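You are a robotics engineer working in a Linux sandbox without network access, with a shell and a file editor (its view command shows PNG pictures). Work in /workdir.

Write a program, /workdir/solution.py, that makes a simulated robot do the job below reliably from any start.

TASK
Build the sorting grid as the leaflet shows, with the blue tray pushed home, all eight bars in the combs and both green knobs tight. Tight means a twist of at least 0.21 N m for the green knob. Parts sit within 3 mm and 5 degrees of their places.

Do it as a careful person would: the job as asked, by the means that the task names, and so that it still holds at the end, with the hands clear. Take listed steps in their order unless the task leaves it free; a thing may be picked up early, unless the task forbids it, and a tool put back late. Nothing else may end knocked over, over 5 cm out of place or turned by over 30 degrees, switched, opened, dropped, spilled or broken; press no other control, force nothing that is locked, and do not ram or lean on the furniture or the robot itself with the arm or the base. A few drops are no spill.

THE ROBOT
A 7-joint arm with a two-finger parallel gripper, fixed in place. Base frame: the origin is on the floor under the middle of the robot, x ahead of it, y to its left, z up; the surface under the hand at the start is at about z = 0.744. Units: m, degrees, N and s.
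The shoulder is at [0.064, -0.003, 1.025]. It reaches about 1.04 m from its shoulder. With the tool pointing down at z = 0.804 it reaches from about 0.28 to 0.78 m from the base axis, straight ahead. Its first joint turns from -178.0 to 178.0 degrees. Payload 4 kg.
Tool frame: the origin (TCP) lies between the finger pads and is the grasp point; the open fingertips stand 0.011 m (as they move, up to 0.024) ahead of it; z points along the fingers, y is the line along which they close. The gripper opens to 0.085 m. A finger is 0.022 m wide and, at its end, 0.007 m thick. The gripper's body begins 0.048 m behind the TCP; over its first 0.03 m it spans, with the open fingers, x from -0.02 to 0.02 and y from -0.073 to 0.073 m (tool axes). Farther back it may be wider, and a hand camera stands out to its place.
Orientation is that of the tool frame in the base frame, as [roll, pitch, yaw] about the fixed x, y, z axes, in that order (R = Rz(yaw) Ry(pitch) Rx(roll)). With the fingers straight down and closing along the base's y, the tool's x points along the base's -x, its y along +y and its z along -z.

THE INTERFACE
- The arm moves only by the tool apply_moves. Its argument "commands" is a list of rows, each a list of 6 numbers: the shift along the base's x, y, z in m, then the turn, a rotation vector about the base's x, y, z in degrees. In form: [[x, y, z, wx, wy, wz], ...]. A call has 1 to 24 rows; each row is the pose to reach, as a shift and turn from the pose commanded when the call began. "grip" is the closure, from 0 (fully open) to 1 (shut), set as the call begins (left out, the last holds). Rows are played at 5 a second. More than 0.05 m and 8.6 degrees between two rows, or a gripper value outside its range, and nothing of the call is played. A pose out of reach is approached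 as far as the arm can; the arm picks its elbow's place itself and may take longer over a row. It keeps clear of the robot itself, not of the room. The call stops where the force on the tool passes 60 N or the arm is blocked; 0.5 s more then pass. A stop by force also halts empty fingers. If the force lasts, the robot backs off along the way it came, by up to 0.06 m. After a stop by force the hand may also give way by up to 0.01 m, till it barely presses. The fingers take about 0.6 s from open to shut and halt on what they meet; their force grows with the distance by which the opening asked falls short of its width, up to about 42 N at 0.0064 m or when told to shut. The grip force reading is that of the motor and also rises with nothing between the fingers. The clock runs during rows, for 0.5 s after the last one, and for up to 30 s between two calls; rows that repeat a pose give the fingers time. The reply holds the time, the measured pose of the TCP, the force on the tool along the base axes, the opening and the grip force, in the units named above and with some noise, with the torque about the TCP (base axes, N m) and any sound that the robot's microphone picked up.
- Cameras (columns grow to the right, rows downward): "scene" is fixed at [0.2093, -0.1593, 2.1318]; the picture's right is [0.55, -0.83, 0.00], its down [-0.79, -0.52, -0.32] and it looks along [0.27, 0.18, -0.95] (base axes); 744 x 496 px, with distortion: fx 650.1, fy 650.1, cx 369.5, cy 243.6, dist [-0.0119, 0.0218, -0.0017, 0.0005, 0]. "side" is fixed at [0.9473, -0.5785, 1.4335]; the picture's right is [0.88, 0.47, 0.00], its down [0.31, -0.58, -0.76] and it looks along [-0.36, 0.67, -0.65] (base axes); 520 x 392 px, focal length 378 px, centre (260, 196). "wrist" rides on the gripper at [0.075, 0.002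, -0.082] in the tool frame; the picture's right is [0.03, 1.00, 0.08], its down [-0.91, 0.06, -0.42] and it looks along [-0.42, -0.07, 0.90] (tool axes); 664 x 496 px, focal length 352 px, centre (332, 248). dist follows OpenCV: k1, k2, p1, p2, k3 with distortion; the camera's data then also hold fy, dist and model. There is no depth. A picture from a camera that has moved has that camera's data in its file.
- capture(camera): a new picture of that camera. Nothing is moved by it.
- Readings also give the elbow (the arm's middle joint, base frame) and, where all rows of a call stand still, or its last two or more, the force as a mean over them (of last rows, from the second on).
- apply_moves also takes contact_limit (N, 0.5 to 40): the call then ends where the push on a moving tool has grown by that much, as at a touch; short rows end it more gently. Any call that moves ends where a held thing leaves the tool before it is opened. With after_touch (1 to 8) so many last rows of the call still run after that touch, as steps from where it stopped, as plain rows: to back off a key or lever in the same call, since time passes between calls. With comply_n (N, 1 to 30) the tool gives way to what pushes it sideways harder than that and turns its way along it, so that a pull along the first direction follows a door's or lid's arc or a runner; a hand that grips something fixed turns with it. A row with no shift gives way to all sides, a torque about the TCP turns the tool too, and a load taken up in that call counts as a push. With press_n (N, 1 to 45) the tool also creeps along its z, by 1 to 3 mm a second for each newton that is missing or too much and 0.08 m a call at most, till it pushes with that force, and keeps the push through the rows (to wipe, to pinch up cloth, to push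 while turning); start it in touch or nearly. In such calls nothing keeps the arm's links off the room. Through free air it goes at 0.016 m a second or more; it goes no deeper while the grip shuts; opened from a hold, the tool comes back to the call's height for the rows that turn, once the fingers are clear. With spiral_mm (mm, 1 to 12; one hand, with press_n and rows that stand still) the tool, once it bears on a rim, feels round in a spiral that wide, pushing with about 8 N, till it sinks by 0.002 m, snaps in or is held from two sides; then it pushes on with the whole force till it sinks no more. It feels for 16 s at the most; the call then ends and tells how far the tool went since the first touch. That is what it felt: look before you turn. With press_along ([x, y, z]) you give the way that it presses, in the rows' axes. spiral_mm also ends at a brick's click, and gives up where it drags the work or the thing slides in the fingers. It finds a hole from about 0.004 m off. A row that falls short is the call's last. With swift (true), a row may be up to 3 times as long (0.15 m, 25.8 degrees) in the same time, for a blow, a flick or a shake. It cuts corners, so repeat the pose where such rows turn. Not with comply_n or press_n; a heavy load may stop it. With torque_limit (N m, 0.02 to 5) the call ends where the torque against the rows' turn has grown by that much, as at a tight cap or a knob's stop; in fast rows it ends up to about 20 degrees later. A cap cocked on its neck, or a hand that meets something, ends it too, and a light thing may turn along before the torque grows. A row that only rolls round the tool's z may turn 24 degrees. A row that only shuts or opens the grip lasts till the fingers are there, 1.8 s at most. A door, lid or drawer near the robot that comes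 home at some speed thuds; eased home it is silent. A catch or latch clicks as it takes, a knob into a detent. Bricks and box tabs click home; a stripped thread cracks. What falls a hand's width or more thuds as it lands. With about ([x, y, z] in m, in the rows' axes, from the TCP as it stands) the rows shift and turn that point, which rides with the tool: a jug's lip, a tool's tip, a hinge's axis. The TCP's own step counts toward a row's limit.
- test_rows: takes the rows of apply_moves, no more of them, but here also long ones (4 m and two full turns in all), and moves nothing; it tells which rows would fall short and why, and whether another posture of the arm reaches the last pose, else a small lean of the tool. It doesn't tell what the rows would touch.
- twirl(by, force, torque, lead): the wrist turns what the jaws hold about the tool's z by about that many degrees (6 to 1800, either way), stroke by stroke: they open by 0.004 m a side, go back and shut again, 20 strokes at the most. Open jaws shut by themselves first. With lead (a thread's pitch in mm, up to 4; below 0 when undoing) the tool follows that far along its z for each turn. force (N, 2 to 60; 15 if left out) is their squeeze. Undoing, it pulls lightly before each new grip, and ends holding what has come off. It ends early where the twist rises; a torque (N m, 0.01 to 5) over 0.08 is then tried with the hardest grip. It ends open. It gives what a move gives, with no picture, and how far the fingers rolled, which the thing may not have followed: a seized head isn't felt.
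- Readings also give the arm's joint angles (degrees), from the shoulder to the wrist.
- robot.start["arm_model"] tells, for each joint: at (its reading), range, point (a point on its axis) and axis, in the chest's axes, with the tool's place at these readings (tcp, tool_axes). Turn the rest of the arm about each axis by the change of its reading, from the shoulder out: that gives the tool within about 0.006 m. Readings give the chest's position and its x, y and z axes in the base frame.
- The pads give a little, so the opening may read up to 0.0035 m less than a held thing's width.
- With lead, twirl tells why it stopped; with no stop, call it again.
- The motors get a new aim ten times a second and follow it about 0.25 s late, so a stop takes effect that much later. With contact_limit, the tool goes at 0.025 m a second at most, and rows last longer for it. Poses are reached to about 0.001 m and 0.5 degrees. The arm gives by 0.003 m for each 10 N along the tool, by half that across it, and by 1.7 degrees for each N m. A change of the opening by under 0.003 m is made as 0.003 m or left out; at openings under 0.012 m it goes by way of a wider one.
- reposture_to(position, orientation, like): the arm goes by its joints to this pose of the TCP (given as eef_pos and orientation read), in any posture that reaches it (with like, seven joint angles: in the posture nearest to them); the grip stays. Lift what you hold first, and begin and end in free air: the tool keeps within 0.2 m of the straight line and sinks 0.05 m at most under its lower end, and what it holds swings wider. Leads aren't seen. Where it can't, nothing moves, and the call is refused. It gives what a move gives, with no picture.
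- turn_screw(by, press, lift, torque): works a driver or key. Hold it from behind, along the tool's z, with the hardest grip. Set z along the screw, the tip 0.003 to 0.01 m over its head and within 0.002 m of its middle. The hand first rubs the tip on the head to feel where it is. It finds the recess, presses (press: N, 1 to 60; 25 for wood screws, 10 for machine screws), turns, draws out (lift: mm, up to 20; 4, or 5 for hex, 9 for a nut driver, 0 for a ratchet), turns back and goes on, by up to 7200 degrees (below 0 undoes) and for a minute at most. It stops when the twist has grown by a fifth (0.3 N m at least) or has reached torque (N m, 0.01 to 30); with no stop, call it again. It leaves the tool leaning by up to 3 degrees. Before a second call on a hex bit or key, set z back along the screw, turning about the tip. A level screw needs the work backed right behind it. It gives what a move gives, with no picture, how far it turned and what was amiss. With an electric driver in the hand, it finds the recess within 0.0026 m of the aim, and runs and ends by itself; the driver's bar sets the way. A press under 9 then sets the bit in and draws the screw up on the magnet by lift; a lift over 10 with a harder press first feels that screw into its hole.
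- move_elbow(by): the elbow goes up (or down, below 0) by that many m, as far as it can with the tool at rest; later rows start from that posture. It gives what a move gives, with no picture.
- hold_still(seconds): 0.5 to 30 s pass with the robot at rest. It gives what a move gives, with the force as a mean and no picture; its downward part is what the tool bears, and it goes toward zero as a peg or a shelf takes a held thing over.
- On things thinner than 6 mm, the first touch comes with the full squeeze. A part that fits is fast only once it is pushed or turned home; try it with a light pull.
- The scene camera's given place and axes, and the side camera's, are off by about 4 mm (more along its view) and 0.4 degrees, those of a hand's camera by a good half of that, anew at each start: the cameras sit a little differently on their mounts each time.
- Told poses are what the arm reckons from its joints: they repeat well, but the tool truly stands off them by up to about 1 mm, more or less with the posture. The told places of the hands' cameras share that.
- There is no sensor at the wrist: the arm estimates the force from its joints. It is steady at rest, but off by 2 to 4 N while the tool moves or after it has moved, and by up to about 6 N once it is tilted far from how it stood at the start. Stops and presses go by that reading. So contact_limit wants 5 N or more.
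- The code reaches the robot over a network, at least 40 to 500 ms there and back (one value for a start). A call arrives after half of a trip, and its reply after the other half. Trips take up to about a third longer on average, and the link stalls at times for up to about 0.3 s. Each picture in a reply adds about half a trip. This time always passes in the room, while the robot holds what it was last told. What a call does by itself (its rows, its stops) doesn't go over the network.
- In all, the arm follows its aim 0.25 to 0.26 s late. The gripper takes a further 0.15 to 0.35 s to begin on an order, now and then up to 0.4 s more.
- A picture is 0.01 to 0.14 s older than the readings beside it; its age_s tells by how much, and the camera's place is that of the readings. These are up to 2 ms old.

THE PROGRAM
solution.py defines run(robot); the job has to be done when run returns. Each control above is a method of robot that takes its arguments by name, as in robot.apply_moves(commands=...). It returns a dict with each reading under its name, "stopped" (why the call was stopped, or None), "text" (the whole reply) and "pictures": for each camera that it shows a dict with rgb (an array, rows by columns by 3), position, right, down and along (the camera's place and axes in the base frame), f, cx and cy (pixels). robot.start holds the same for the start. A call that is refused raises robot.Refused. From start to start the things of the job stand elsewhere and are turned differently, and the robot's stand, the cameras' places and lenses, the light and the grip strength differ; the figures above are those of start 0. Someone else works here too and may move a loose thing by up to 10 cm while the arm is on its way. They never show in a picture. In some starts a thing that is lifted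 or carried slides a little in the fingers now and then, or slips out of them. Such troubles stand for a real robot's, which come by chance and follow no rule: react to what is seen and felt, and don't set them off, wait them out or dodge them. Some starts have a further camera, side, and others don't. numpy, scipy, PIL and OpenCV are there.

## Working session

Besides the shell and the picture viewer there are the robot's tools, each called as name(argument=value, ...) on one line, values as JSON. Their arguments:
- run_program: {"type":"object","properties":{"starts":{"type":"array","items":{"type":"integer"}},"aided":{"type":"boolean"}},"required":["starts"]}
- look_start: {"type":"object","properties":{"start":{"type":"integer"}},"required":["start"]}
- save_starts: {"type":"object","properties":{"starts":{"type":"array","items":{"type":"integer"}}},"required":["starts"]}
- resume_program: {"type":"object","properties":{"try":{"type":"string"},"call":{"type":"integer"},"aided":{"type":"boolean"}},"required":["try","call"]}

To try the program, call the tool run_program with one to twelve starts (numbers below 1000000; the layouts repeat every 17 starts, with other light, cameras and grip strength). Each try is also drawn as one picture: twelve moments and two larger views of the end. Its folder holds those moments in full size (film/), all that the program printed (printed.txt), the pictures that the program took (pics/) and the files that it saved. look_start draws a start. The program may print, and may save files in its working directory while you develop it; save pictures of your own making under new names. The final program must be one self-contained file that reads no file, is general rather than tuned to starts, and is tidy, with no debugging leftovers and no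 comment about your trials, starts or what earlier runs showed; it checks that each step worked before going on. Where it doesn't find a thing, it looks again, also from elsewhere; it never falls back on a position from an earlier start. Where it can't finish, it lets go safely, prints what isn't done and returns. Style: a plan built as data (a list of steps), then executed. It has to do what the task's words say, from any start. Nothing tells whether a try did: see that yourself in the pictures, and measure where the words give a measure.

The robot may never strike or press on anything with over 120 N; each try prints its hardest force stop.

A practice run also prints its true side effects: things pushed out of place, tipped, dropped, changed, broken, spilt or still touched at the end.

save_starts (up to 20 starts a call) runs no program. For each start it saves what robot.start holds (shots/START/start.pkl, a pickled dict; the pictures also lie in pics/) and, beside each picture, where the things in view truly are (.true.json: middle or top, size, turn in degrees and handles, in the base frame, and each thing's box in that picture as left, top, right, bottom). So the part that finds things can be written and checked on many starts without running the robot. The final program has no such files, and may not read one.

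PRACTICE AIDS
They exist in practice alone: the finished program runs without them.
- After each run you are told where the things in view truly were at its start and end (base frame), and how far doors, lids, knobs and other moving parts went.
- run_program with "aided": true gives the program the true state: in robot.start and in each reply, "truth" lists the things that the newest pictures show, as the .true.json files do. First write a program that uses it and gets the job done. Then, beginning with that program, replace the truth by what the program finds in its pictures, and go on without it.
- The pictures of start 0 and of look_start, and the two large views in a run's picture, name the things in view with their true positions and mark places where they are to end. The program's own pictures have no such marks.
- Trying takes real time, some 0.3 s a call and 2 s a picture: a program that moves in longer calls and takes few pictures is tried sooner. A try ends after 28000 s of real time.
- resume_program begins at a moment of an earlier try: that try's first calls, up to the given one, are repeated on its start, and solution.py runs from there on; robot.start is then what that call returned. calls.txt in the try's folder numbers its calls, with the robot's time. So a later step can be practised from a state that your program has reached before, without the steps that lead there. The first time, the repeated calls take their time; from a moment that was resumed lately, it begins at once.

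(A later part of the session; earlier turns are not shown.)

```bash
cd /workdir && ls && wc -l src/*.py dev/*.py && cat mk.sh sm.sh ev.sh lg.sh && cat src/10_base.py src/20_shapes.py src/22_models.py
```

```text
__pycache__
dev
ev.sh
lg.sh
mk.sh
par.sh
pics
rep.py
runs
shots
show.py
sm.sh
solution.py
src
start0
truth.py
v
   122 src/10_base.py
    59 src/20_shapes.py
   121 src/22_models.py
   292 src/30_view.py
   314 src/34_find.py
   126 src/40_arm.py
    99 src/50_bench.py
   221 src/55_scout.py
   116 src/60_grasp.py
   170 src/70_hands.py
   381 src/80_job.py
    49 dev/devtools.py
    62 dev/ex1.py
    47 dev/ex2.py
    10 dev/ex3.py
    91 dev/ex_common.py
    39 dev/exlib.py
    16 dev/g1.py
    15 dev/g2.py
   156 dev/geo0.py
    69 dev/lab.py
    20 dev/ortho.py
    12 dev/t_bar.py
    13 dev/t_det.py
    28 dev/t_det2.py
    21 dev/t_det3.py
     8 dev/t_det4.py
    76 dev/trace.py
  2753 total
#!/bin/bash
# mk.sh extra...: development build
cd /workdir; cat src/*.py "$@" > solution.py; python -m py_compile solution.py
#!/bin/bash
# sm.sh glob: what went amiss in each run
for d in /workdir/runs/$1; do r=$(basename $d); echo "## $r $(grep '^calib' $d/log.txt | cut -c12-16 | head -1) $(grep -c '^BUILT' $d/log.txt) built"
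/workdir/ev.sh $r | grep -v 'HOOK Trace\|<lambda>() takes\|is built' | sed 's/stopped in row [0-9]*: //; s/; the commanded.*//; s/PRINT Trouble/T/' | awk '/^=====/{h="="$2" "$3" "$4" "$5" "$6; next} /PRINT|^T:|NONE|NOT|FAIL|SET|GONE|\+found|MISSING|CRASH|Error|HOOK|SWIVEL|INDIRECT|^frame \[-?[0-9][0-9]|^frame \[[^ ]* -?[0-9][0-9]|SOUND|MOUTH|STOPPED/{if(h)print h; h=""; print}' | cut -c1-${2:-100} | head -${3:-25}; done
#!/bin/bash
# ev.sh run [grep pattern]: events only
grep -v '^  #' /workdir/runs/$1/log.txt | grep -E "${2:-.}" | sed 's/  */ /g; s/\[ /[/g; s/ \]/]/g; s/\b0\.\([0-9]\)/.\1/g; s/-0\.\([] ]\)/0\1/g; s/\.\([] ]\)/\1/g' | cut -c1-200
#!/bin/bash
# lg.sh run : compact log
grep -v capture /workdir/runs/$1/log.txt | sed 's/apply //; s/, /,/g; s/stopped in row/STOP/; s/: the force on the tool changed.*/ contact/; s/0\.0,/0,/g; s/  */ /g'| cut -c1-${2:-200}
"""Builds the sorting grid: frame, tray, two combs, eight bars, two clamp strips, two knobs.

The parts are found by colour and outline and then measured by fitting models of their edges to
several pictures. Each part is measured again in the hand, and once more after it is put in place.
"""
import collections
import copy
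import functools
import itertools

import cv2
import numpy as np
from scipy import ndimage
from scipy.spatial import cKDTree
from scipy.spatial.transform import Rotation

MM = 0.001
X, Y, Z = np.eye(3)
TABLE_ABOUT = 0.74          # first guess only: the pictures tell the table's height
FULL_OPENING = 0.085


class Trouble(Exception):
    """A step did not work out."""


class Dropped(Trouble):
    """What the hand held is gone."""


# ---------------------------------------------------------------------------- geometry

def norm(v):
    return np.linalg.norm(v, axis=-1)


def unit(v):
    v = np.asarray(v, float)
    return v / (norm(v)[..., None] + 1e-12)


def level(v):
    """The horizontal part of a vector."""
    return np.asarray(v, float) * [1, 1, 0]


def heading(degrees):
    return np.array([np.cos(np.radians(degrees)), np.sin(np.radians(degrees)), 0.0])


def bearing(v):
    return np.degrees(np.arctan2(v[1], v[0]))


def wrap(degrees):
    return (degrees + 180) % 360 - 180


def angle_between(a, b):
    return np.degrees(np.arccos(np.clip(unit(a) @ unit(b), -1, 1)))


def rotation(vector):
    return cv2.Rodrigues(np.asarray(vector, float))[0]


def turn(axis, degrees):
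    return rotation(unit(axis) * np.radians(degrees))


def rotation_vector(matrix):
    return Rotation.from_matrix(matrix).as_rotvec()


def axes(x, z):
    """Right-handed axes with this z, and x as near to the given one as can be."""
    z = unit(z)
    x = unit(x - z * (x @ z))
    return np.column_stack([x, np.cross(z, x), z])


class Pose:
    """A place and axes. pose @ pose chains them, pose @ points carries points out of the pose's frame."""

    def __init__(self, p=(0, 0, 0), R=np.eye(3)):
        self.p, self.R = np.array(p, float), np.array(R, float)
        self.x, self.y, self.z = self.R.T

    def __matmul__(self, other):
        if isinstance(other, Pose):
            return Pose(self.R @ other.p + self.p, self.R @ other.R)
        return np.asarray(other, float) @ self.R.T + self.p

    def __add__(self, shift):
        return Pose(self.p + shift, self.R)

    def inverse(self):
        return Pose(-self.R.T @ self.p, self.R.T)

    def local(self, points):
        return (points - self.p) @ self.R

    def nudged(self, twist):
        """Shifted and turned in its own axes."""
        return self @ Pose(twist[:3], rotation(twist[3:]))

    def turned(self, axis, degrees, about):
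        """Turned about an axis through a point, both in its own axes."""
        return self @ Pose(about, turn(axis, degrees)) @ Pose(-np.asarray(about))

    def twist_to(self, other):
        return np.r_[self.local(other.p), rotation_vector(self.R.T @ other.R)]

    def gap(self, other):
        """Distance and angle (degrees) to another pose."""
        twist = self.twist_to(other)
        return norm(twist[:3]), np.degrees(norm(twist[3:]))


def upright(p, yaw):
    return Pose(p, turn(Z, yaw))


# ---------------------------------------------------------------------------- models of the things

class Shape:
    """Solid boxes and samples along the visible edges. Built in mm, kept in m.

    An edge sample is: point, half of its stretch (a vector), and a radius. With a radius, the edge
    is the outline of a cylinder about the point, which depends on where the camera is.
    """

    def __init__(self, boxes=(), edges=(), bulk=(), step=9.0):
        boxes = np.array(boxes, float).reshape(-1, 3, 2)
        boxes.sort(axis=2)
        samples = [creases(box, boxes, step) for box in boxes] + list(edges)
        self.edges = np.vstack(samples or [np.zeros((0, 7))]) * MM
        self.boxes = np.sort(np.vstack([boxes, np.reshape(bulk, (-1, 3, 2))]), axis=2) * MM

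    def skin(self):
        """Points all over the boxes' faces."""
        found = []
        for box in self.boxes:
            ticks = [np.linspace(low, high, int((high - low) / (4 * MM)) + 2) for low, high in box]
            grid = np.stack(np.meshgrid(*ticks), -1).reshape(-1, 3)
            found.append(grid[(grid[..., None] == box).any((1, 2))])
        return np.vstack(found)


def line(a, b, count, radius=0.0):
    a, b = np.array(a, float), np.array(b, float)
    points = a + np.outer((np.arange(count) + 0.5) / count, b - a)
    return np.column_stack([points, np.tile((b - a) * 0.4 / count, (count, 1)), np.full(count, radius)])


def ring(centre, radius, count=12):
    way = np.array([heading(a) for a in np.arange(count) * 360 / count])
    return np.column_stack([centre + radius * way, np.cross(Z, way) * radius * 1.5 / count, np.zeros(count)])


def rod(a, b, radius, count):
    return np.vstack([line(a, b, count, radius), line(a, b, count, -radius)])


def creases(box, boxes, step):
    """Samples on those edges of a box that are still edges of all the boxes together."""
    found = []
    for along in range(3):
        u, v = (along + 1) % 3, (along + 2) % 3
        around = np.array([np.eye(3)[u] * i + np.eye(3)[v] * j for i in (-0.1, 0.1) for j in (-0.1, 0.1)])
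        for i, j in itertools.product((0, 1), repeat=2):
            ends = np.zeros((2, 3))
            ends[:, along], ends[:, u], ends[:, v] = box[along], box[u, i], box[v, j]
            samples = line(*ends, max(1, round(np.ptp(box[along]) / step)))
            probes = samples[:, None, None, :3] + around[:, None]
            filled = ((probes > boxes[..., 0]) & (probes < boxes[..., 1])).all(3).any(2).sum(1)
            found.append(samples[filled % 2 == 1])
    return np.vstack(found)


PINS, PIN_ROW, PITCH = 50.05, 86.05, 17.0                   # mm, like all measures of the models
FLOOR_TOP, BLOCK_TOP, RAIL_TOP, STUD_TOP = 7.8, 47.3, 65.2, 82.6
FRAME_WIDE, FRAME_DEEP, BLOCK_INSIDE, WALL_INSIDE = 96.75, 80.85, 60.45, 73.5
TRAY_WIDE, TRAY_DEEP, TRAY_TOP, HANDLE_END = 58.3, 75.65, 36.3, 103.5
BAR_END, BAR_RADIUS = 73.0, 6.0


def both(low, high):
    return (low, high), (-low, -high)


def frame_shape():
    """The opening is at -y. The side blocks, each with a stud between two pins, are at +x and -x."""
    w, d = FRAME_WIDE, FRAME_DEEP
    boxes = [(-w, w, -d, d, 2.2, FLOOR_TOP), (-w, w, -d, -WALL_INSIDE, BLOCK_TOP, RAIL_TOP),
             (-w, w, WALL_INSIDE, d, FLOOR_TOP, RAIL_TOP)]
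    boxes += [(*x, -d, d, FLOOR_TOP, BLOCK_TOP) for x in both(BLOCK_INSIDE, w)]
    edges, bulk = [], []
    for x in (-PIN_ROW, PIN_ROW):
        for y, radius, top in ((-PINS, 2.25, 73.0), (0, 3.1, STUD_TOP), (PINS, 2.25, 73.0)):
            edges += [rod((x, y, BLOCK_TOP), (x, y, top), radius, 4), ring((x, y, top), radius, 8)]
            bulk.append((x - 1.5, x + 1.5, y - 1.5, y + 1.5, BLOCK_TOP, top))
    return Shape(boxes, edges, bulk)


def tray_shape():
    """The handle is at -y."""
    half = np.array([TRAY_WIDE, TRAY_DEEP])
    corners = np.array([(-1, -1), (1, -1), (1, 1), (-1, 1)])
    edges = [rod((*c * (half - 2), 4), (*c * (half - 2), TRAY_TOP - 3), 2, 3) for c in corners]
    for a, b in zip(corners, np.roll(corners, 1, 0)):
        for inset, z, radius in ((1.25, TRAY_TOP - 1.25, 1.25), (1.25, 1.2, 1.25), (2.5, 2.25, 0)):
            ends = (*(0.96 * a + 0.04 * b) * (half - inset), z), (*(0.04 * a + 0.96 * b) * (half - inset), z)
            edges.append(rod(*ends, radius, 11) if radius else line(*ends, 8))
    w, d = half - 1
    bulk = [(-w + 0.5, w - 0.5, -d + 0.5, d - 0.5, 0.5, 1)]
    bulk += [(*x, -d, d, 1, TRAY_TOP - 1.25) for x in both(w - 0.5, w)]
    bulk += [(-w, w, *y, 1, TRAY_TOP - 1.25) for y in both(d - 0.5, d)]
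    return Shape([(-7.35, 7.35, -HANDLE_END, 1 - TRAY_DEEP, 8, 30.85)], edges, bulk)


def holes(top):
    return [ring((x, 0, top), radius, 16) for x, radius in ((-PINS, 3.25), (0, 4.35), (PINS, 3.25))]


def comb_shape():
    """The holes lie on the x axis and the slots open towards +y."""
    teeth = [(k * PITCH - 1.6, k * PITCH + 1.6, 11, 26.1, 4.7, 16) for k in range(-4, 5)]
    roots = [line((x, 11, 4.7), (x, 26.1, 4.7), 1) for tooth in teeth for x in tooth[:2]][1:-1]
    return Shape([(-71.4, 71.4, -10.8, 11, 0, 17.2), (-71.4, 71.4, 11, 26.1, 0, 4.7)], holes(17.2) + roots, teeth, 6)


def knob_shape():
    """A star of ten lobes on a hub. Two lobes face +y side by side."""
    star = [heading(angle) * (15.3 + 0.88 * heading(10 * angle)[0]) for angle in np.arange(4.5, 370, 9)]
    edges = [line(a + z * Z, b + z * Z, 1) for a, b in zip(star, star[1:]) for z in (9.7, 20.2)]
    bulk = [(-x, x, -y, y, 10, 20.5) for x, y in ((13.9, 4.4), (10.3, 10.3), (4.4, 13.9))]
    return Shape((), edges, bulk + [(-7, 7, -7, 7, 0, 10)])


def bar_shape(along):
    """The bar lies along x. Its ends are given for a camera that looks from +z."""
    edges = [along]
    for x, angle in itertools.product((-BAR_END, BAR_END), (50, 77, 103, 130, -65, -90, -115)):
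        y, z, _ = heading(angle) * (BAR_RADIUS - 0.3)
        edges.append(line((x, y + z / 6, z - y / 6), (x, y - z / 6, z + y / 6), 1))
    return Shape((), edges, [(-BAR_END, BAR_END, -y, y, -z, z) for y, z in ((5.7, 2), (4.3, 4.3), (2, 5.4))])


def rack_shape():
    rails = both(41, 51)
    return Shape([(-78.5, 78.5, -59, 59, 0, 6)], [line((-78, y, 6), (78, y, 6), 9) for y in np.ravel(rails)],
                 [(-78.5, 78.5, *y, 6, 16) for y in rails]
                 + [(x + d - 1.5, x + d + 1.5, *y, 16, 24) for y in rails for x in (-63, -21, 21, 63) for d in (-9, 9)])


SHAPES = {
    "frame": frame_shape(),
    "tray": tray_shape(),
    "comb": comb_shape(),
    "strip": Shape([(-71.55, 71.55, -11, 26, 0, 9.45)], holes(9.45)),
    "bar": bar_shape(line((-68, 0, 0), (68, 0, 0), 14, BAR_RADIUS)),
    "knob": knob_shape(),
    "rack": rack_shape(),
    "stand": Shape(bulk=[(-90, 160, -135, 230, 735, 740)]),
    "lane": Shape(bulk=[(-63, 63, -250, -FRAME_DEEP, 9.5, 60), (-28, 28, -280, -250, 12, 60)]),
}
HELD_BAR = bar_shape(rod((-71, 0, 0), (71, 0, 0), BAR_RADIUS, 24))     # only so near do its flanks show sharply


def tip_ahead(opening):
    """How far the fingertips stand ahead of the TCP."""
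    return np.sqrt(0.0575 ** 2 - (opening / 2 - 0.0057) ** 2) - 0.0331


@functools.lru_cache(64)
def hand_shape(opening, whole=False):
    """The gripper; the whole hand also has the camera and the wrist."""
    tip, half = tip_ahead(opening) / MM, opening / 2 / MM
    bulk = [(-38, 38, -38, 38, -150, -62)]
    for s in (-1, 1):
        bulk += [(-11, 11, s * half, s * (half + 7), tip - 38, tip),
                 (-8, 8, s * half, s * (half + 13), tip - 45, tip - 8),
                 (-19.5, 19.5, s * half, s * (half + 15), tip - 60, tip - 38)]
        for k in np.linspace(0, 1, 5):
            y, z = (half + 25.5) * (1 - k) + (56 + half / 7) * k, (tip - 51) * (1 - k) - (64 + 0.55 * half) * k
            x = 19.5 if k else 14
            bulk.append((-x, x, s * half * (1 - k), s * (y + 7), z - 12, z + 7))
    if whole:
        bulk += [(38, 98, -22, 22, -110, -66), (-60, 75, -46, 46, -180, -105), (-47, 47, -47, 47, -350, -180)]
    return Shape(bulk=bulk)


def pads_shape(opening):
    """Those edges of the finger pads that the hand camera sees."""
    tip, edges = tip_ahead(opening) / MM, []
    for s in (-1, 1):
        inner, seam, outer = s * (opening / 2 / MM + np.array([0, 1.3, 6.6]))
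        edges += [line((-6, inner, tip), (6, inner, tip), 8), line((10.9, seam, tip - 37), (10.9, outer, tip - 37), 3)]
        edges += [line((x, y, tip - 7), (x, y, tip - 33), 8) for x, y in ((-10.9, inner), (10.9, seam), (10.9, outer))]
    return Shape((), edges)
```

```bash
cd /workdir && cat src/30_view.py src/34_find.py
```

```text
# ---------------------------------------------------------------------------- pictures

class Thing:
    """A model at a pose; size is its scale against the model's measures. Riders are the parts built onto it."""

    def __init__(self, kind, pose, size=1.0, shape=None):
        self.kind, self.pose, self.size = kind, pose, size
        self.shape = shape or SHAPES[kind]
        self.match = self.trust = 0.0
        self.riders = []

    def at(self, pose):
        return Thing(self.kind, pose, self.size, self.shape)

    def move(self, pose):
        for rider in self.riders:
            rider.pose = pose @ self.pose.inverse() @ rider.pose
        self.pose = pose

    def point(self, *mm):
        return self.pose @ (np.array(mm, float) * MM * self.size)

    def boxes(self):
        return self.shape.boxes * self.size

    def corners(self):
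        return self.pose @ np.array([c for box in self.boxes() for c in itertools.product(*box)])

    def middle(self):
        return self.pose @ ((self.boxes()[..., 0].min(0) + self.boxes()[..., 1].max(0)) / 2)

    def radius(self):
        return norm(np.abs(self.shape.boxes).max(axis=(0, 2))) * self.size

    def skin(self):
        return self.pose @ (self.shape.skin * self.size)

    def gap(self, points, enough=0.01):
        """How far the nearest of the points is from the thing (below 0: inside it), up to enough."""
        boxes, points = self.boxes(), self.pose.local(points)
        points = points[((points > boxes[..., 0].min(0) - enough) & (points < boxes[..., 1].max(0) + enough)).all(1), None]
        return np.maximum(boxes[..., 0] - points, points - boxes[..., 1]).max(2).min(initial=enough)

    def hides(self, points, eye, margin):
        """Which points lie behind the thing, grown by the margin, as seen from the eye."""
        start = self.pose.local(points)
        way = self.pose.local(eye) - start
        hidden = np.zeros(len(points), bool)
        near = norm(np.cross(start, unit(way))) < self.radius() + 2 * abs(margin)
        if near.any():
            start, way = start[near, None], way[near, None] + 1e-12
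            boxes = self.boxes()
            a, b = (boxes[..., 0] - margin - start) / way, (boxes[..., 1] + margin - start) / way
            enter, leave = np.minimum(a, b).max(2), np.maximum(a, b).min(2)
            hidden[near] = ((enter < leave) & (leave > 0) & (enter < 1)).any(1)
        return hidden


class Mount:
    """How far a camera truly sits from where it is said to be, as a twist in its own axes."""

    def __init__(self, shift, degrees):
        self.twist = np.zeros(6)
        self.spread = np.r_[shift, shift, 2 * shift, np.radians([degrees] * 3)]


class View:
    """A picture with its camera. tool and hand tell where the gripper was when it was taken."""

    def __init__(self, picture, mount, tool=None, opening=None):
        self.rgb = np.asarray(picture["rgb"], np.float32)
        frame = np.column_stack([picture["right"], picture["down"], picture["along"]])
        self.told = Pose(picture["position"], Rotation.from_matrix(frame).as_matrix())
        self.focal = np.array([picture["f"], picture.get("fy") or picture["f"]])
        self.centre = np.array([picture["cx"], picture["cy"]]) - 0.5
        self.distortion = picture.get("dist")
        self.mount, self.sway = mount, np.zeros(6)
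        self.tool, self.opening = tool, opening
        self.covers = [] if tool is None else [Thing("hand", tool, shape=hand_shape(opening))]
        self.update()

    def update(self):
        self.pose = self.told.nudged(self.mount.twist + self.sway)

    def project(self, points):
        local = self.pose.local(points)
        flat = local[..., :2] / np.maximum(local[..., 2:], 1e-3)
        if self.distortion is not None:
            k1, k2, p1, p2, k3 = self.distortion[:5]
            x, y = flat[..., 0], flat[..., 1]
            r2 = np.minimum(x * x + y * y, 1.5)
            gain = 1 + r2 * (k1 + r2 * (k2 + r2 * k3))
            flat = np.stack([x * gain + 2 * p1 * x * y + p2 * (r2 + 2 * x * x),
                             y * gain + 2 * p2 * x * y + p1 * (r2 + 2 * y * y)], -1)
        return flat * self.focal + self.centre

    def inside(self, pixels, border=3):
        return ((pixels > border) & (pixels < np.array(self.rgb.shape[1::-1]) - 1 - border)).all(-1)

    def sees(self, points, others=(), margin=1 * MM):
        seen = self.inside(self.project(points))
        for thing in (*self.covers, *others):
            if seen.any():
                seen[seen] = ~thing.hides(points[seen], self.pose.p, margin)
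        return seen

    def sample(self, pixels, image=None):
        """The picture's values at these pixels, of any array shape."""
        image = self.rgb if image is None else image
        grid = np.clip(pixels, -9, 9999).astype(np.float32).reshape(len(pixels), -1, 2)
        values = cv2.remap(image, grid, None, cv2.INTER_LINEAR, borderMode=cv2.BORDER_REPLICATE)
        return values.reshape(pixels.shape[:-1] + image.shape[2:])


# ---------------------------------------------------------------------------- fitting models to pictures

class Trace:
    """The edges of one thing in one picture: for each sample, the steps in colour found across it."""

    PEAKS = 4

    def __init__(self, thing, view, others, reach):
        self.thing, self.view, self.edges = thing, view, thing.shape.edges
        self.shiny, body = thing.shape is SHAPES["bar"], thing
        if thing.kind == "bar":
            facing = axes(X, thing.pose.local(view.pose.p) * [0, 1, 1])
            body = thing.at(thing.pose @ Pose(R=facing))
            self.edges = np.hstack([self.edges[:, :3] @ facing.T, self.edges[:, 3:6] @ facing.T, self.edges[:, 6:]])
        points = self.points()
        if thing.kind == "pads":
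            seen = view.inside(view.project(points))
        else:
            seen = view.sees(points, [other for other in others if other is not thing], 0.0)
            outside = seen & ((self.edges[:, 6] == 0) | (thing.kind != "bar"))
            if thing.kind == "knob":
                towards = unit(level(self.edges[:, :3])) * unit((view.pose.p - points) @ thing.pose.R)
                seen &= (self.edges[:, 2] > 15 * MM) | (towards.sum(1) > 0.12)
            elif outside.any():
                seen[outside] = ~body.hides(points[outside], view.pose.p, -0.15 * MM)
        pixels = view.project(points)
        stretch = view.project(points + self.edges[:, 3:6] * thing.size @ thing.pose.R.T) - pixels
        seen &= norm(stretch) > 0.25
        self.edges, points, pixels, stretch = self.edges[seen], points[seen], pixels[seen], stretch[seen]
        if len(self.edges):
            self.normal = unit(stretch)[:, ::-1] * [1, -1]
            self.where = points
            self.flank = norm(self.slopes()) * self.edges[:, 6] * thing.size * self.shiny
            self.find_steps(pixels, stretch, reach)

    def points(self):
        edges = self.edges * self.thing.size
        points = self.thing.pose @ edges[:, :3]
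        if self.shiny:
            points += 0.45 * edges[:, 6:] * Z
        elif edges[:, 6].any():
            points += edges[:, 6:] * unit(np.cross(edges[:, 3:6] @ self.thing.pose.R.T, points - self.view.pose.p))
        return points

    def find_steps(self, pixels, stretch, reach):
        """A bar mirrors its surroundings, so the streak of light along its top stands in for its flanks."""
        across = np.arange(-reach - 1.5, reach + 1.6, 0.5)

        def profile(aside, order):
            grid = (pixels[:, None, None] + np.linspace(-1, 1, 7)[:, None] * stretch[:, None, None]
                    + (across + aside * self.flank[:, None])[..., None, None] * self.normal[:, None, None])
            colours = self.view.sample(grid).mean(2)
            return colours, ndimage.gaussian_filter1d(colours, 1.2 if order else 2.5, axis=1, order=order, mode="nearest")

        colours, change = profile(0, 1)
        slope = 2 * norm(change)
        contrast = slope / np.sqrt(colours.mean(2) + 15)
        streak = self.flank > 0
        if streak.any():
            middle, *flanks = (np.log(profile(aside, 0)[1][streak].min(2) + 4) for aside in (0, -0.6, 0.6))
            slope[streak] = contrast[streak] = 5 * np.maximum(middle - np.maximum(*flanks), 0)
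        left, middle, right = slope[:, :-2], slope[:, 1:-1], slope[:, 2:]
        contrast = contrast[:, 1:-1] * (middle > left) * (middle >= right)
        contrast *= middle / (ndimage.maximum_filter1d(middle, 11, axis=1) + 1e-6)
        where = across[1:-1] + 0.25 * (right - left) / np.maximum(2 * middle - left - right, 1e-6)
        best = np.argsort(-contrast, axis=1)[:, :self.PEAKS]
        contrast = np.take_along_axis(contrast, best, 1)
        self.strength = contrast ** 2 / (contrast ** 2 + 0.5)
        self.steps = np.take_along_axis(where, best, 1).clip(-99, 99) + (pixels * self.normal).sum(1)[:, None]

    def misses(self, blur):
        """For each sample, how far off (pixels) the likeliest step lies and how far to trust that."""
        self.where = self.points()
        off = self.steps - (self.view.project(self.where) * self.normal).sum(1)[:, None]
        weight = self.strength * np.exp(-0.5 * (off / blur) ** 2)
        total = weight.sum(1) + 1e-9
        self.best = weight.max(1)
        return (weight * off).sum(1) / total, self.best * total / (total + 0.1)

    def slopes(self):
        """Pixels across the edge for each m that a sample moves, in the base frame."""
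        local = self.view.pose.local(self.where)
        sideways = self.normal * self.view.focal / local[:, 2:]
        return np.column_stack([sideways, -(sideways * local[:, :2]).sum(1) / local[:, 2]]) @ self.view.pose.R.T


def shape_as_seen(thing, view):
    """The thing's shape, with those of its edges that this picture shows clearly put just where it shows them."""
    trace, shape = Trace(thing, view, (), 12), copy.copy(thing.shape)
    off = trace.steps - (view.project(trace.where) * trace.normal).sum(1)[:, None]
    weight = trace.strength * np.exp(-0.5 * (off / 7) ** 2)
    slopes = trace.slopes()
    points = trace.where + slopes * np.take_along_axis(off, weight.argmax(1)[:, None], 1) / norm(slopes)[:, None] ** 2
    shape.edges = np.column_stack([thing.pose.local(points) / thing.size, trace.edges[:, 3:6], np.zeros(len(points))])[weight.max(1) > 0.2]
    return shape


def twist_slopes(pose, points, slopes):
    slopes = slopes @ pose.R
    return np.hstack([slopes, np.cross(pose.local(points), slopes)])


def spread(shift, degrees):
    """How far a pose may stray from its first guess: mm along, and degrees about, its own axes."""
    return np.r_[np.broadcast_to(shift, 3) * MM, np.radians(np.broadcast_to(degrees, 3))]


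LOOSE = spread(20, 20)
STANDING = spread(20, (0.01, 0.01, 20))
SLIDING = spread((20, 20, 0.3), (0.01, 0.01, 20))
SWAY = spread(0.25, 0.04)


def fit(things, views, others=(), freedom=LOOSE, blurs=(4, 2.5, 1.5, 1), resize=False, calibrate=False,
        fixed=(), pivot=None):
    """Moves the things till their edges lie on those in the pictures, and sets each one's match (0 to 1).

    With calibrate, the cameras' mounts and the things' common size are found too; fixed then lists pairs
    of a thing that rides with the camera and its picture.
    """
    guesses = {thing: pivot or thing.pose for thing in things}
    pivots = dict(guesses)
    mounts = list({view.mount: None for view in views}) if calibrate else []
    owners = [*things, *mounts, *(views if calibrate else ())]
    column = {owner: np.arange(6) + 6 * i for i, owner in enumerate(owners)}
    count = 6 * len(owners) + 1
    carriers = {part: thing for thing in things for part in (thing, *thing.riders) if part is thing or part.kind in ("comb", "strip")}
    pairs = [*itertools.product(carriers, views), *fixed]
    for blur in blurs:
        traces = [Trace(thing, view, others, np.ceil(2.5 * blur + 1)) for thing, view in pairs]
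        traces = [trace for trace in traces if len(trace.edges)]
        for _ in range(4):
            matrix, pull = np.zeros((count, count)), np.zeros(count)
            matrix[-1, -1] = 1e2
            for owner, at in column.items():
                if isinstance(owner, Thing):
                    strayed, allowed = guesses[owner].twist_to(pivots[owner]), freedom
                elif isinstance(owner, Mount):
                    strayed, allowed = owner.twist, owner.spread
                else:
                    strayed, allowed = owner.sway, SWAY
                matrix[at, at] += allowed ** -2
                pull[at] -= strayed * allowed ** -2
            for trace in traces:
                thing, view = carriers.get(trace.thing), trace.view
                miss, weight = trace.misses(blur)
                slopes = trace.slopes()
                blocks = []
                if thing in column:
                    blocks.append((column[thing], twist_slopes(pivots[thing], trace.where, slopes)))
                if calibrate:
                    camera = -twist_slopes(view.pose, trace.where, slopes)
                    blocks += [(column[owner], camera) for owner in (view.mount, view) if owner in column]
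                if resize and thing in column:
                    blocks.append(([count - 1], ((trace.where - thing.pose.p) * slopes).sum(1)[:, None]))
                at, rows = np.concatenate([b[0] for b in blocks]), np.hstack([b[1] for b in blocks])
                weighted = rows.T * weight / (0.7 * blur) ** 2
                matrix[np.ix_(at, at)] += weighted @ rows
                pull[at] += weighted @ miss
            change = np.linalg.solve(matrix, pull)
            for owner, at in column.items():
                if isinstance(owner, Thing):
                    before, pivots[owner] = pivots[owner], pivots[owner].nudged(change[at])
                    owner.move(pivots[owner] @ before.inverse() @ owner.pose)
                    owner.size *= 1 + change[-1]
                elif isinstance(owner, Mount):
                    owner.twist += change[at]
                else:
                    owner.sway += change[at]
            if calibrate:
                for _, view in pairs:
                    view.update()
    for thing in things:
        found = [trace.best for trace in traces if carriers.get(trace.thing) is thing]
        thing.match = float(np.concatenate(found).sum() / (sum(map(len, found)) + 5)) if found else 0.0
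    return traces



# ---------------------------------------------------------------------------- finding things

CELL = 2 * MM


def ramp(value, low, high):
    return np.clip((value - low) / (high - low), 0, 1)


def table_white(views):
    pixels = np.concatenate([view.rgb[::8, ::8].reshape(-1, 3) for view in views])
    return np.median(pixels[pixels.min(1) >= np.median(pixels.min(1))], axis=0)


def likeness(kind, rgb, white):
    """How much a colour is that of this kind of thing."""
    logs = np.log((rgb + 4) / (white + 4))
    light = logs[..., 1]
< truncated lines 313-329 >
    """A square of the table as seen from straight above, put together from pictures."""

    def __init__(self, centre, half, cell=CELL):
        self.centre, self.cell, self.count = level(centre), cell, 8 * int(half / cell / 4)
        coarse = np.arange(1.5, self.count, 4)
        self.grid = self.place(np.stack(np.meshgrid(coarse, coarse), -1))

    def place(self, cells):
        flat = (np.asarray(cells) - (self.count - 1) / 2) * self.cell
        return self.centre + np.concatenate([flat, 0 * flat[..., :1]], -1)

    def cells(self, points):
        return (points - self.centre)[..., :2] / self.cell + (self.count - 1) / 2

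    def paint(self, image, thing, value):
        cv2.fillConvexPoly(image, cv2.convexHull(self.cells(thing.corners()).round().astype(np.int32)), value)

    def layer(self, view, z, others):
        """One picture on the level z: the window it covers, its values, and how steeply it looks down on them."""
        points = self.grid + z * Z
        pixels = view.project(points)
        steep = view.sees(points.reshape(-1, 3), others, 2 * MM).reshape(points.shape[:2]) * unit(view.pose.p - points)[..., 2]
        rows, columns = np.nonzero(steep > 0.55)
        if len(rows) < 9:
            return None
        coarse = np.s_[rows.min():rows.max() + 1, columns.min():columns.max() + 1]
        steep = ndimage.minimum_filter(steep, 3)
        pixels, steep = (cv2.resize(a[coarse].astype(np.float32), None, fx=4, fy=4) for a in (pixels, steep))
        return tuple(slice(4 * s.start, 4 * s.stop) for s in coarse), view.sample(pixels), steep

    def colours(self, views, z, white, others=()):
        weight = np.full((self.count, self.count, 1), 1e-6, np.float32)
        total = weight * white
        for window, rgb, steep in filter(None, (self.layer(view, z, others) for view in views)):
            share = steep[..., None] ** 14
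            total[window] += rgb * share
            weight[window] += share
        return total / weight

    def peaks(self, image, response, yaws, count, least):
        """The best places and yaws for a pattern. response scores the image turned so that the yaw runs along rows."""
        found, side = [], int(1.3 * self.count)
        for yaw in yaws:
            matrix = cv2.getRotationMatrix2D((self.count / 2, self.count / 2), float(yaw), 1)
            matrix[:, 2] += (side - self.count) / 2
            score = response(cv2.warpAffine(image.astype(np.float32), matrix, (side, side)))
            rows, columns = np.nonzero((score > least) & (score >= cv2.dilate(score, np.ones((7, 21), np.uint8))))
            for i in np.argsort(-score[rows, columns])[:count]:
                cell = cv2.invertAffineTransform(matrix) @ (columns[i], rows[i], 1)
                found.append((score[rows[i], columns[i]], upright(self.place(cell), yaw)))
        return found


def mean_over(image, length, width):
    """Mean over a rectangle (m) about each cell."""
    return cv2.blur(image, (int(length / CELL) | 1, int(width / CELL) | 1))


def patch_response(length, width, rim):
    def response(image):
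        inner, outer = length * width, (length + 2 * rim) * (width + 2 * rim)
        inside = mean_over(image, length, width)
        around = (mean_over(image, length + 2 * rim, width + 2 * rim) * outer - inside * inner) / (outer - inner)
        return inside - around
    return response


def tube_response(length):
    """A bright streak with a darker line on each side, all along the length."""
    def response(image):
        smooth = mean_over(image, 0.016, 0.006)
        flanks = np.minimum(mean_over(image, 0.016, CELL), smooth)
        streak = np.minimum(smooth - np.roll(flanks, 3, 0), smooth - np.roll(flanks, -3, 0))
        streak = streak / (np.abs(streak) + 0.08)
        return mean_over(streak, length, CELL) * 1.6 - 0.8 * mean_over(np.maximum(streak, 0), 1.35 * length, CELL)
    return response


# kind: height of the face that shows (mm), its length and width, and the yaw step of the search
PATCHES = {"frame": (35, 121, 141, 5), "tray": (22, 117, 151, 7.5), "comb": (20, 143, 35, 6), "strip": (22, 143, 37, 6),
           "knob": (24, 25, 25, 180), "rack": (10, 157, 118, 6)}


def same_place(a, b):
    if a.kind == "bar":
        off = b.pose.p - a.pose.p
        return abs(off @ a.pose.x) < 0.1 and abs(off @ unit(np.cross(Z, a.pose.x))) < 0.01 and abs(a.pose.x @ b.pose.x) > 0.97
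    off = level(b.middle() - a.middle()) @ a.pose.R
    return (np.abs(off[:2]) < 0.7 * MM * np.array(PATCHES[a.kind][1:3])).all()


def distinct(things):
    kept = []
    for thing in things:
        if not any(same_place(thing, other) for other in kept):
            kept.append(thing)
    return kept


def sightings(kind, views, area, table, size, white, count, others=()):
    """Rough poses of the things in the area that look most like this kind."""
    found = []
    if kind == "bar":
        for height in (6 * MM, 14 * MM, 22 * MM):
            image = likeness(kind, area.colours(views, table + height, white), white)
            peaks = area.peaks(image, tube_response(2 * BAR_END * MM * size), np.arange(0, 180, 3), count, 0.35)
            found += [(score, pose + (table + height) * Z) for score, pose in peaks]
    else:
        height, length, width, step = PATCHES[kind]
        image = likeness(kind, area.colours(views, table + height * MM, white), white)
        for other in others if kind == "rack" else ():
            area.paint(image, other, 0.7 if other.kind == "bar" else 0.0)
        response = patch_response(length * MM * size, width * MM * size, 0.016)
        middle = level(Thing(kind, Pose(), size).middle()) * (kind in ("comb", "strip"))
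        peaks = area.peaks(image, response, np.arange(0, 180, step), count, 0.25)
        found = [(score, pose @ Pose(table * Z - middle)) for score, pose in peaks]
    found.sort(key=lambda pair: -pair[0])
    return distinct([Thing(kind, pose, size) for _, pose in found[:40 * count]])[:count]


def best_views(thing, views, count):
    """The pictures that show the thing nearest and least hidden."""
    points = thing.corners()[::3]
    worth = [view.sees(points).mean() ** 2 / norm(view.pose.p - thing.pose.p) for view in views]
    return [views[i] for i in np.argsort(worth)[::-1][:count] if worth[i] > 0]


def freedom_of(thing):
    """How far a fit may move a thing that lies on the bench."""
    return {"bar": spread((15, 8, 8), (0.01, 7, 5)), "knob": spread(10, (0.01, 0.01, 10)), "frame": STANDING,
            "rack": SLIDING}.get(thing.kind, spread(15, 8))


def ways_to_lie(rough, views, table):
    """The poses that a thing may have, of which only the look from above is known."""
    if rough.kind == "bar":
        ray = max((unit(view.pose.p - rough.pose.p) for view in views), key=lambda way: way[2])
        return [(rough.pose + ray * (table + height * MM - rough.pose.p[2]) / ray[2]) @ Pose(R=turn(Y, pitch))
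                for height, pitch in ((6, 0), (14, 0), (22, 0), (14, 6), (14, -6))]
    yaws = {"frame": (0, 90, 180, 270), "knob": (0, 12, 24), "rack": (-2, 2)}.get(rough.kind, (0, 180))
    lifts = {"comb": (0, 8), "strip": (5, 16), "knob": (0, 8)}.get(rough.kind, (0,))
    middle = level(rough.pose.local(rough.middle())) * (rough.kind in ("comb", "strip"))
    return [rough.pose @ upright(middle + lift * MM * Z, yaw) @ Pose(-middle) for yaw in yaws for lift in lifts]


def sunk(thing, table):
    """How deep a thing would be in the table."""
    return max(0, table - thing.corners()[:, 2].min())


def best_fit(rough, poses, views, others, table, freedom=None):
    """Fits a thing from each of these poses, and returns the best."""
    tried = [rough.at(pose) for pose in poses]
    near = max(1, 0.4 / min(norm(view.pose.p - rough.pose.p) for view in views))
    blurs = (3 * near, 2 * near, 1.5, 1) if rough.kind in ("bar", "knob") else (6 * near, 3 * near, 2, 1)
    freedom = freedom_of(rough) if freedom is None else freedom
    for thing in tried:
        fit([thing], views, [other for other in others if other is not rough], freedom, blurs)
    best = max(tried, key=lambda thing: thing.match - 25 * sunk(thing, table))
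    if best.kind == "bar":
        a, b = (np.maximum(best.point(x, 0, 0), (-9, -9, table + (BAR_RADIUS - 0.5) * MM * best.size)) for x in (-BAR_END, BAR_END))
        best.pose = Pose((a + b) / 2, axes(b - a, np.cross(b - a, np.cross(Z, b - a))))
    return best


def find_frame(views, area, white):
    """The frame, when neither its size nor the table's height is known."""
    tried = []
    for rough in sightings("frame", views, area, TABLE_ABOUT, 1.0, white, 2):
        shown = best_views(rough, views, 4)
        for pose, size in itertools.product(ways_to_lie(rough, shown, TABLE_ABOUT), (0.95, 1.05)):
            tried.append(Thing("frame", pose, size))
            fit(tried[-1:], shown, (), STANDING, (8, 5, 3, 2, 1.5), resize=True)
    best = max(tried, key=lambda thing: thing.match * (abs(thing.size - 1) < 0.15), default=None)
    if best is None or best.match < 0.4:
        raise Trouble("the frame is not to be seen")
    return best


def recognise(then, old_views, views, near, white):
    """The frame's rough pose in new pictures, from how it looked in old ones, when its pose was then."""
    z, area, patch = then.p[2] + 0.055, TopView(near, 0.3), TopView(then.p, 0.105)
    patch.grid = then @ (patch.grid - patch.centre) * [1, 1, 0]
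    pattern = patch.colours(old_views, z, white)[8:-8].astype(np.float32)

    def response(image):
        score = cv2.matchTemplate(image, pattern, cv2.TM_CCOEFF_NORMED)
        return np.pad(score, [(side // 2, side // 2 - 1) for side in pattern.shape[:2]])

    peaks = area.peaks(area.colours(views, z, white), response, np.arange(0, 360, 4), 1, -1)
    return max(peaks, key=lambda peak: peak[0])[1] + then.p[2] * Z


def sheen(bar, stations, views, others, white):
    """At places along a bar: how clearly its middle is brighter than both flanks, and how far its colour is from grey."""
    streaks, tints = [0.0], [1.0]
    for view in views:
        points = bar.pose @ np.outer(stations * MM * bar.size, X)
        points = points[view.sees(points, others, 0.0), None]
        if len(points):
            across = unit(np.cross(bar.pose.x, points - view.pose.p)) * BAR_RADIUS * MM * bar.size
            rgb = view.sample(view.project(points + across * np.linspace(-1.05, 1.05, 15)[:, None]))
            logs = np.log((rgb + 4) / (white + 4))
            light = logs.min(2)
            left, right = np.minimum.accumulate(light, 1), np.minimum.accumulate(light[:, ::-1], 1)[:, ::-1]
            streak = (light - np.maximum(left, right)).max(1)
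            streaks += list(streak ** 2 / (streak ** 2 + 0.15 ** 2))
            tints += list(np.ptp(logs[:, 3:-3].mean(1), axis=1))
    return np.mean(streaks), np.percentile(tints, 75)


def colour_at(kind, points, views, others, white):
    """The mean likeness of the colour seen at these points."""
    seen = [(view, points[view.sees(points, others, 0.0)]) for view in views]
    found = [likeness(kind, view.sample(view.project(shown)), white) for view, shown in seen if len(shown)]
    return np.concatenate(found).mean() if found else 0.0


def trust(thing, views, others, white):
    """How well the pictures bear out a thing at its pose: above 0 it is likely there, above 2 surely."""
    others, thing = [other for other in others if other is not thing], thing.at(thing.pose)
    traces = fit([thing], views, others, spread(0.01, 0.01), (1,))
    if not traces:
        return -9.0
    if thing.kind == "bar":
        edges, best = np.vstack([trace.edges for trace in traces]), np.concatenate([trace.best for trace in traces])
        ends = min(best[end].sum() / (end.sum() + 2) for end in ((edges[:, 6] == 0) & (side * edges[:, 0] > 0) for side in (-1, 1)))
        streak, tint = sheen(thing, np.linspace(-66, 66, 23), views, others, white)
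        beyond, _ = sheen(thing, np.r_[82:101:6, -100:-81:6], views, others, white)
        return 5 * ends + 9 * streak - 10 * tint - 10 * beyond - 6
    if thing.kind in ("frame", "rack"):
        return 10 * thing.match - 3.5
    low, high = thing.boxes()[..., 0].min(0), thing.boxes()[..., 1].max(0)
    ring_of = np.array([heading(a) / np.abs(heading(a)).max() for a in range(0, 360, 15)])
    inside, outside = (colour_at(thing.kind, thing.pose @ ((low + high) / 2 + 0.2 * high * Z + ring_of * half), views, others, white)
                       for half in (0.3 * (high - low), 0.5 * (high - low) + 0.01))
    return 10 * thing.match + 8 * (inside - outside) - {"tray": 9.5, "knob": 10}.get(thing.kind, 11)


def landmarks(views):
    """Points in space that several pictures agree on."""
    finder, matcher = cv2.SIFT_create(2500, contrastThreshold=0.02), cv2.BFMatcher(crossCheck=True)
    marks, found = [], [np.zeros((0, 3))]
    for view in views:
        keys, looks = finder.detectAndCompute(view.rgb.min(2).astype(np.uint8), None)
        if keys:
            flat = (np.array([key.pt for key in keys]) - view.centre) / view.focal
            marks.append((view.pose.p, unit(np.column_stack([flat, np.ones(len(flat))]) @ view.pose.R.T), looks))
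    for (eye, rays, looks), (other_eye, other_rays, other_looks) in itertools.combinations(marks, 2):
        base = other_eye - eye
        if 0.08 < norm(base) < 0.45:
            pairs = np.array([(m.queryIdx, m.trainIdx) for m in matcher.match(looks, other_looks) if m.distance < 250], int)
            a, b = rays[pairs.reshape(-1, 2)[:, 0]], other_rays[pairs.reshape(-1, 2)[:, 1]]
            normal = np.cross(a, b)
            depth = (np.cross(base, b) * normal).sum(1) / (norm(normal) ** 2 + 1e-12)
            found.append((eye + a * depth[:, None])[(np.abs(unit(normal) @ base) < 2 * MM) & (depth > 0.1) & (norm(normal) > 0.15)])
    points = np.vstack(found)
    return points[cKDTree(points).query_ball_point(points, 0.02, return_length=True) >= 3]


def leaning_sheets(points, table):
    """Slabs for the leaflets, which stand in a row on one slope; points are landmarks over the table."""
    if len(points) < 8:
        return []
    a, b, c = points[np.random.default_rng(0).integers(len(points), size=(3, 500))]
    normals = unit(np.cross(b - a, c - a))
    on = (np.abs(points @ normals.T - (a * normals).sum(1)) < 4 * MM) * (np.abs(np.abs(normals[:, 2]) - 0.5) < 0.25)
    points = points[on[:, on.sum(0).argmax()]]
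    if len(points) < 8:
        return []
    normal = np.linalg.svd(points - points.mean(0), full_matrices=False)[2][2]
    normal *= np.sign(normal[2])
    slope = Pose(points.mean(0), axes(np.cross(Z, normal), normal))
    slope += slope.y * (table - slope.p[2]) / slope.y[2]
    across = np.sort(slope.local(points)[:, 0]) / MM
    runs = [run for run in np.split(across, np.nonzero(np.diff(across) > 90)[0] + 1) if len(run) > 4]
    return [Thing("leaflet", slope, shape=Shape(bulk=[(run[0] - 30, run[-1] + 30, 0, 320, -1, 0)])) for run in runs]
```

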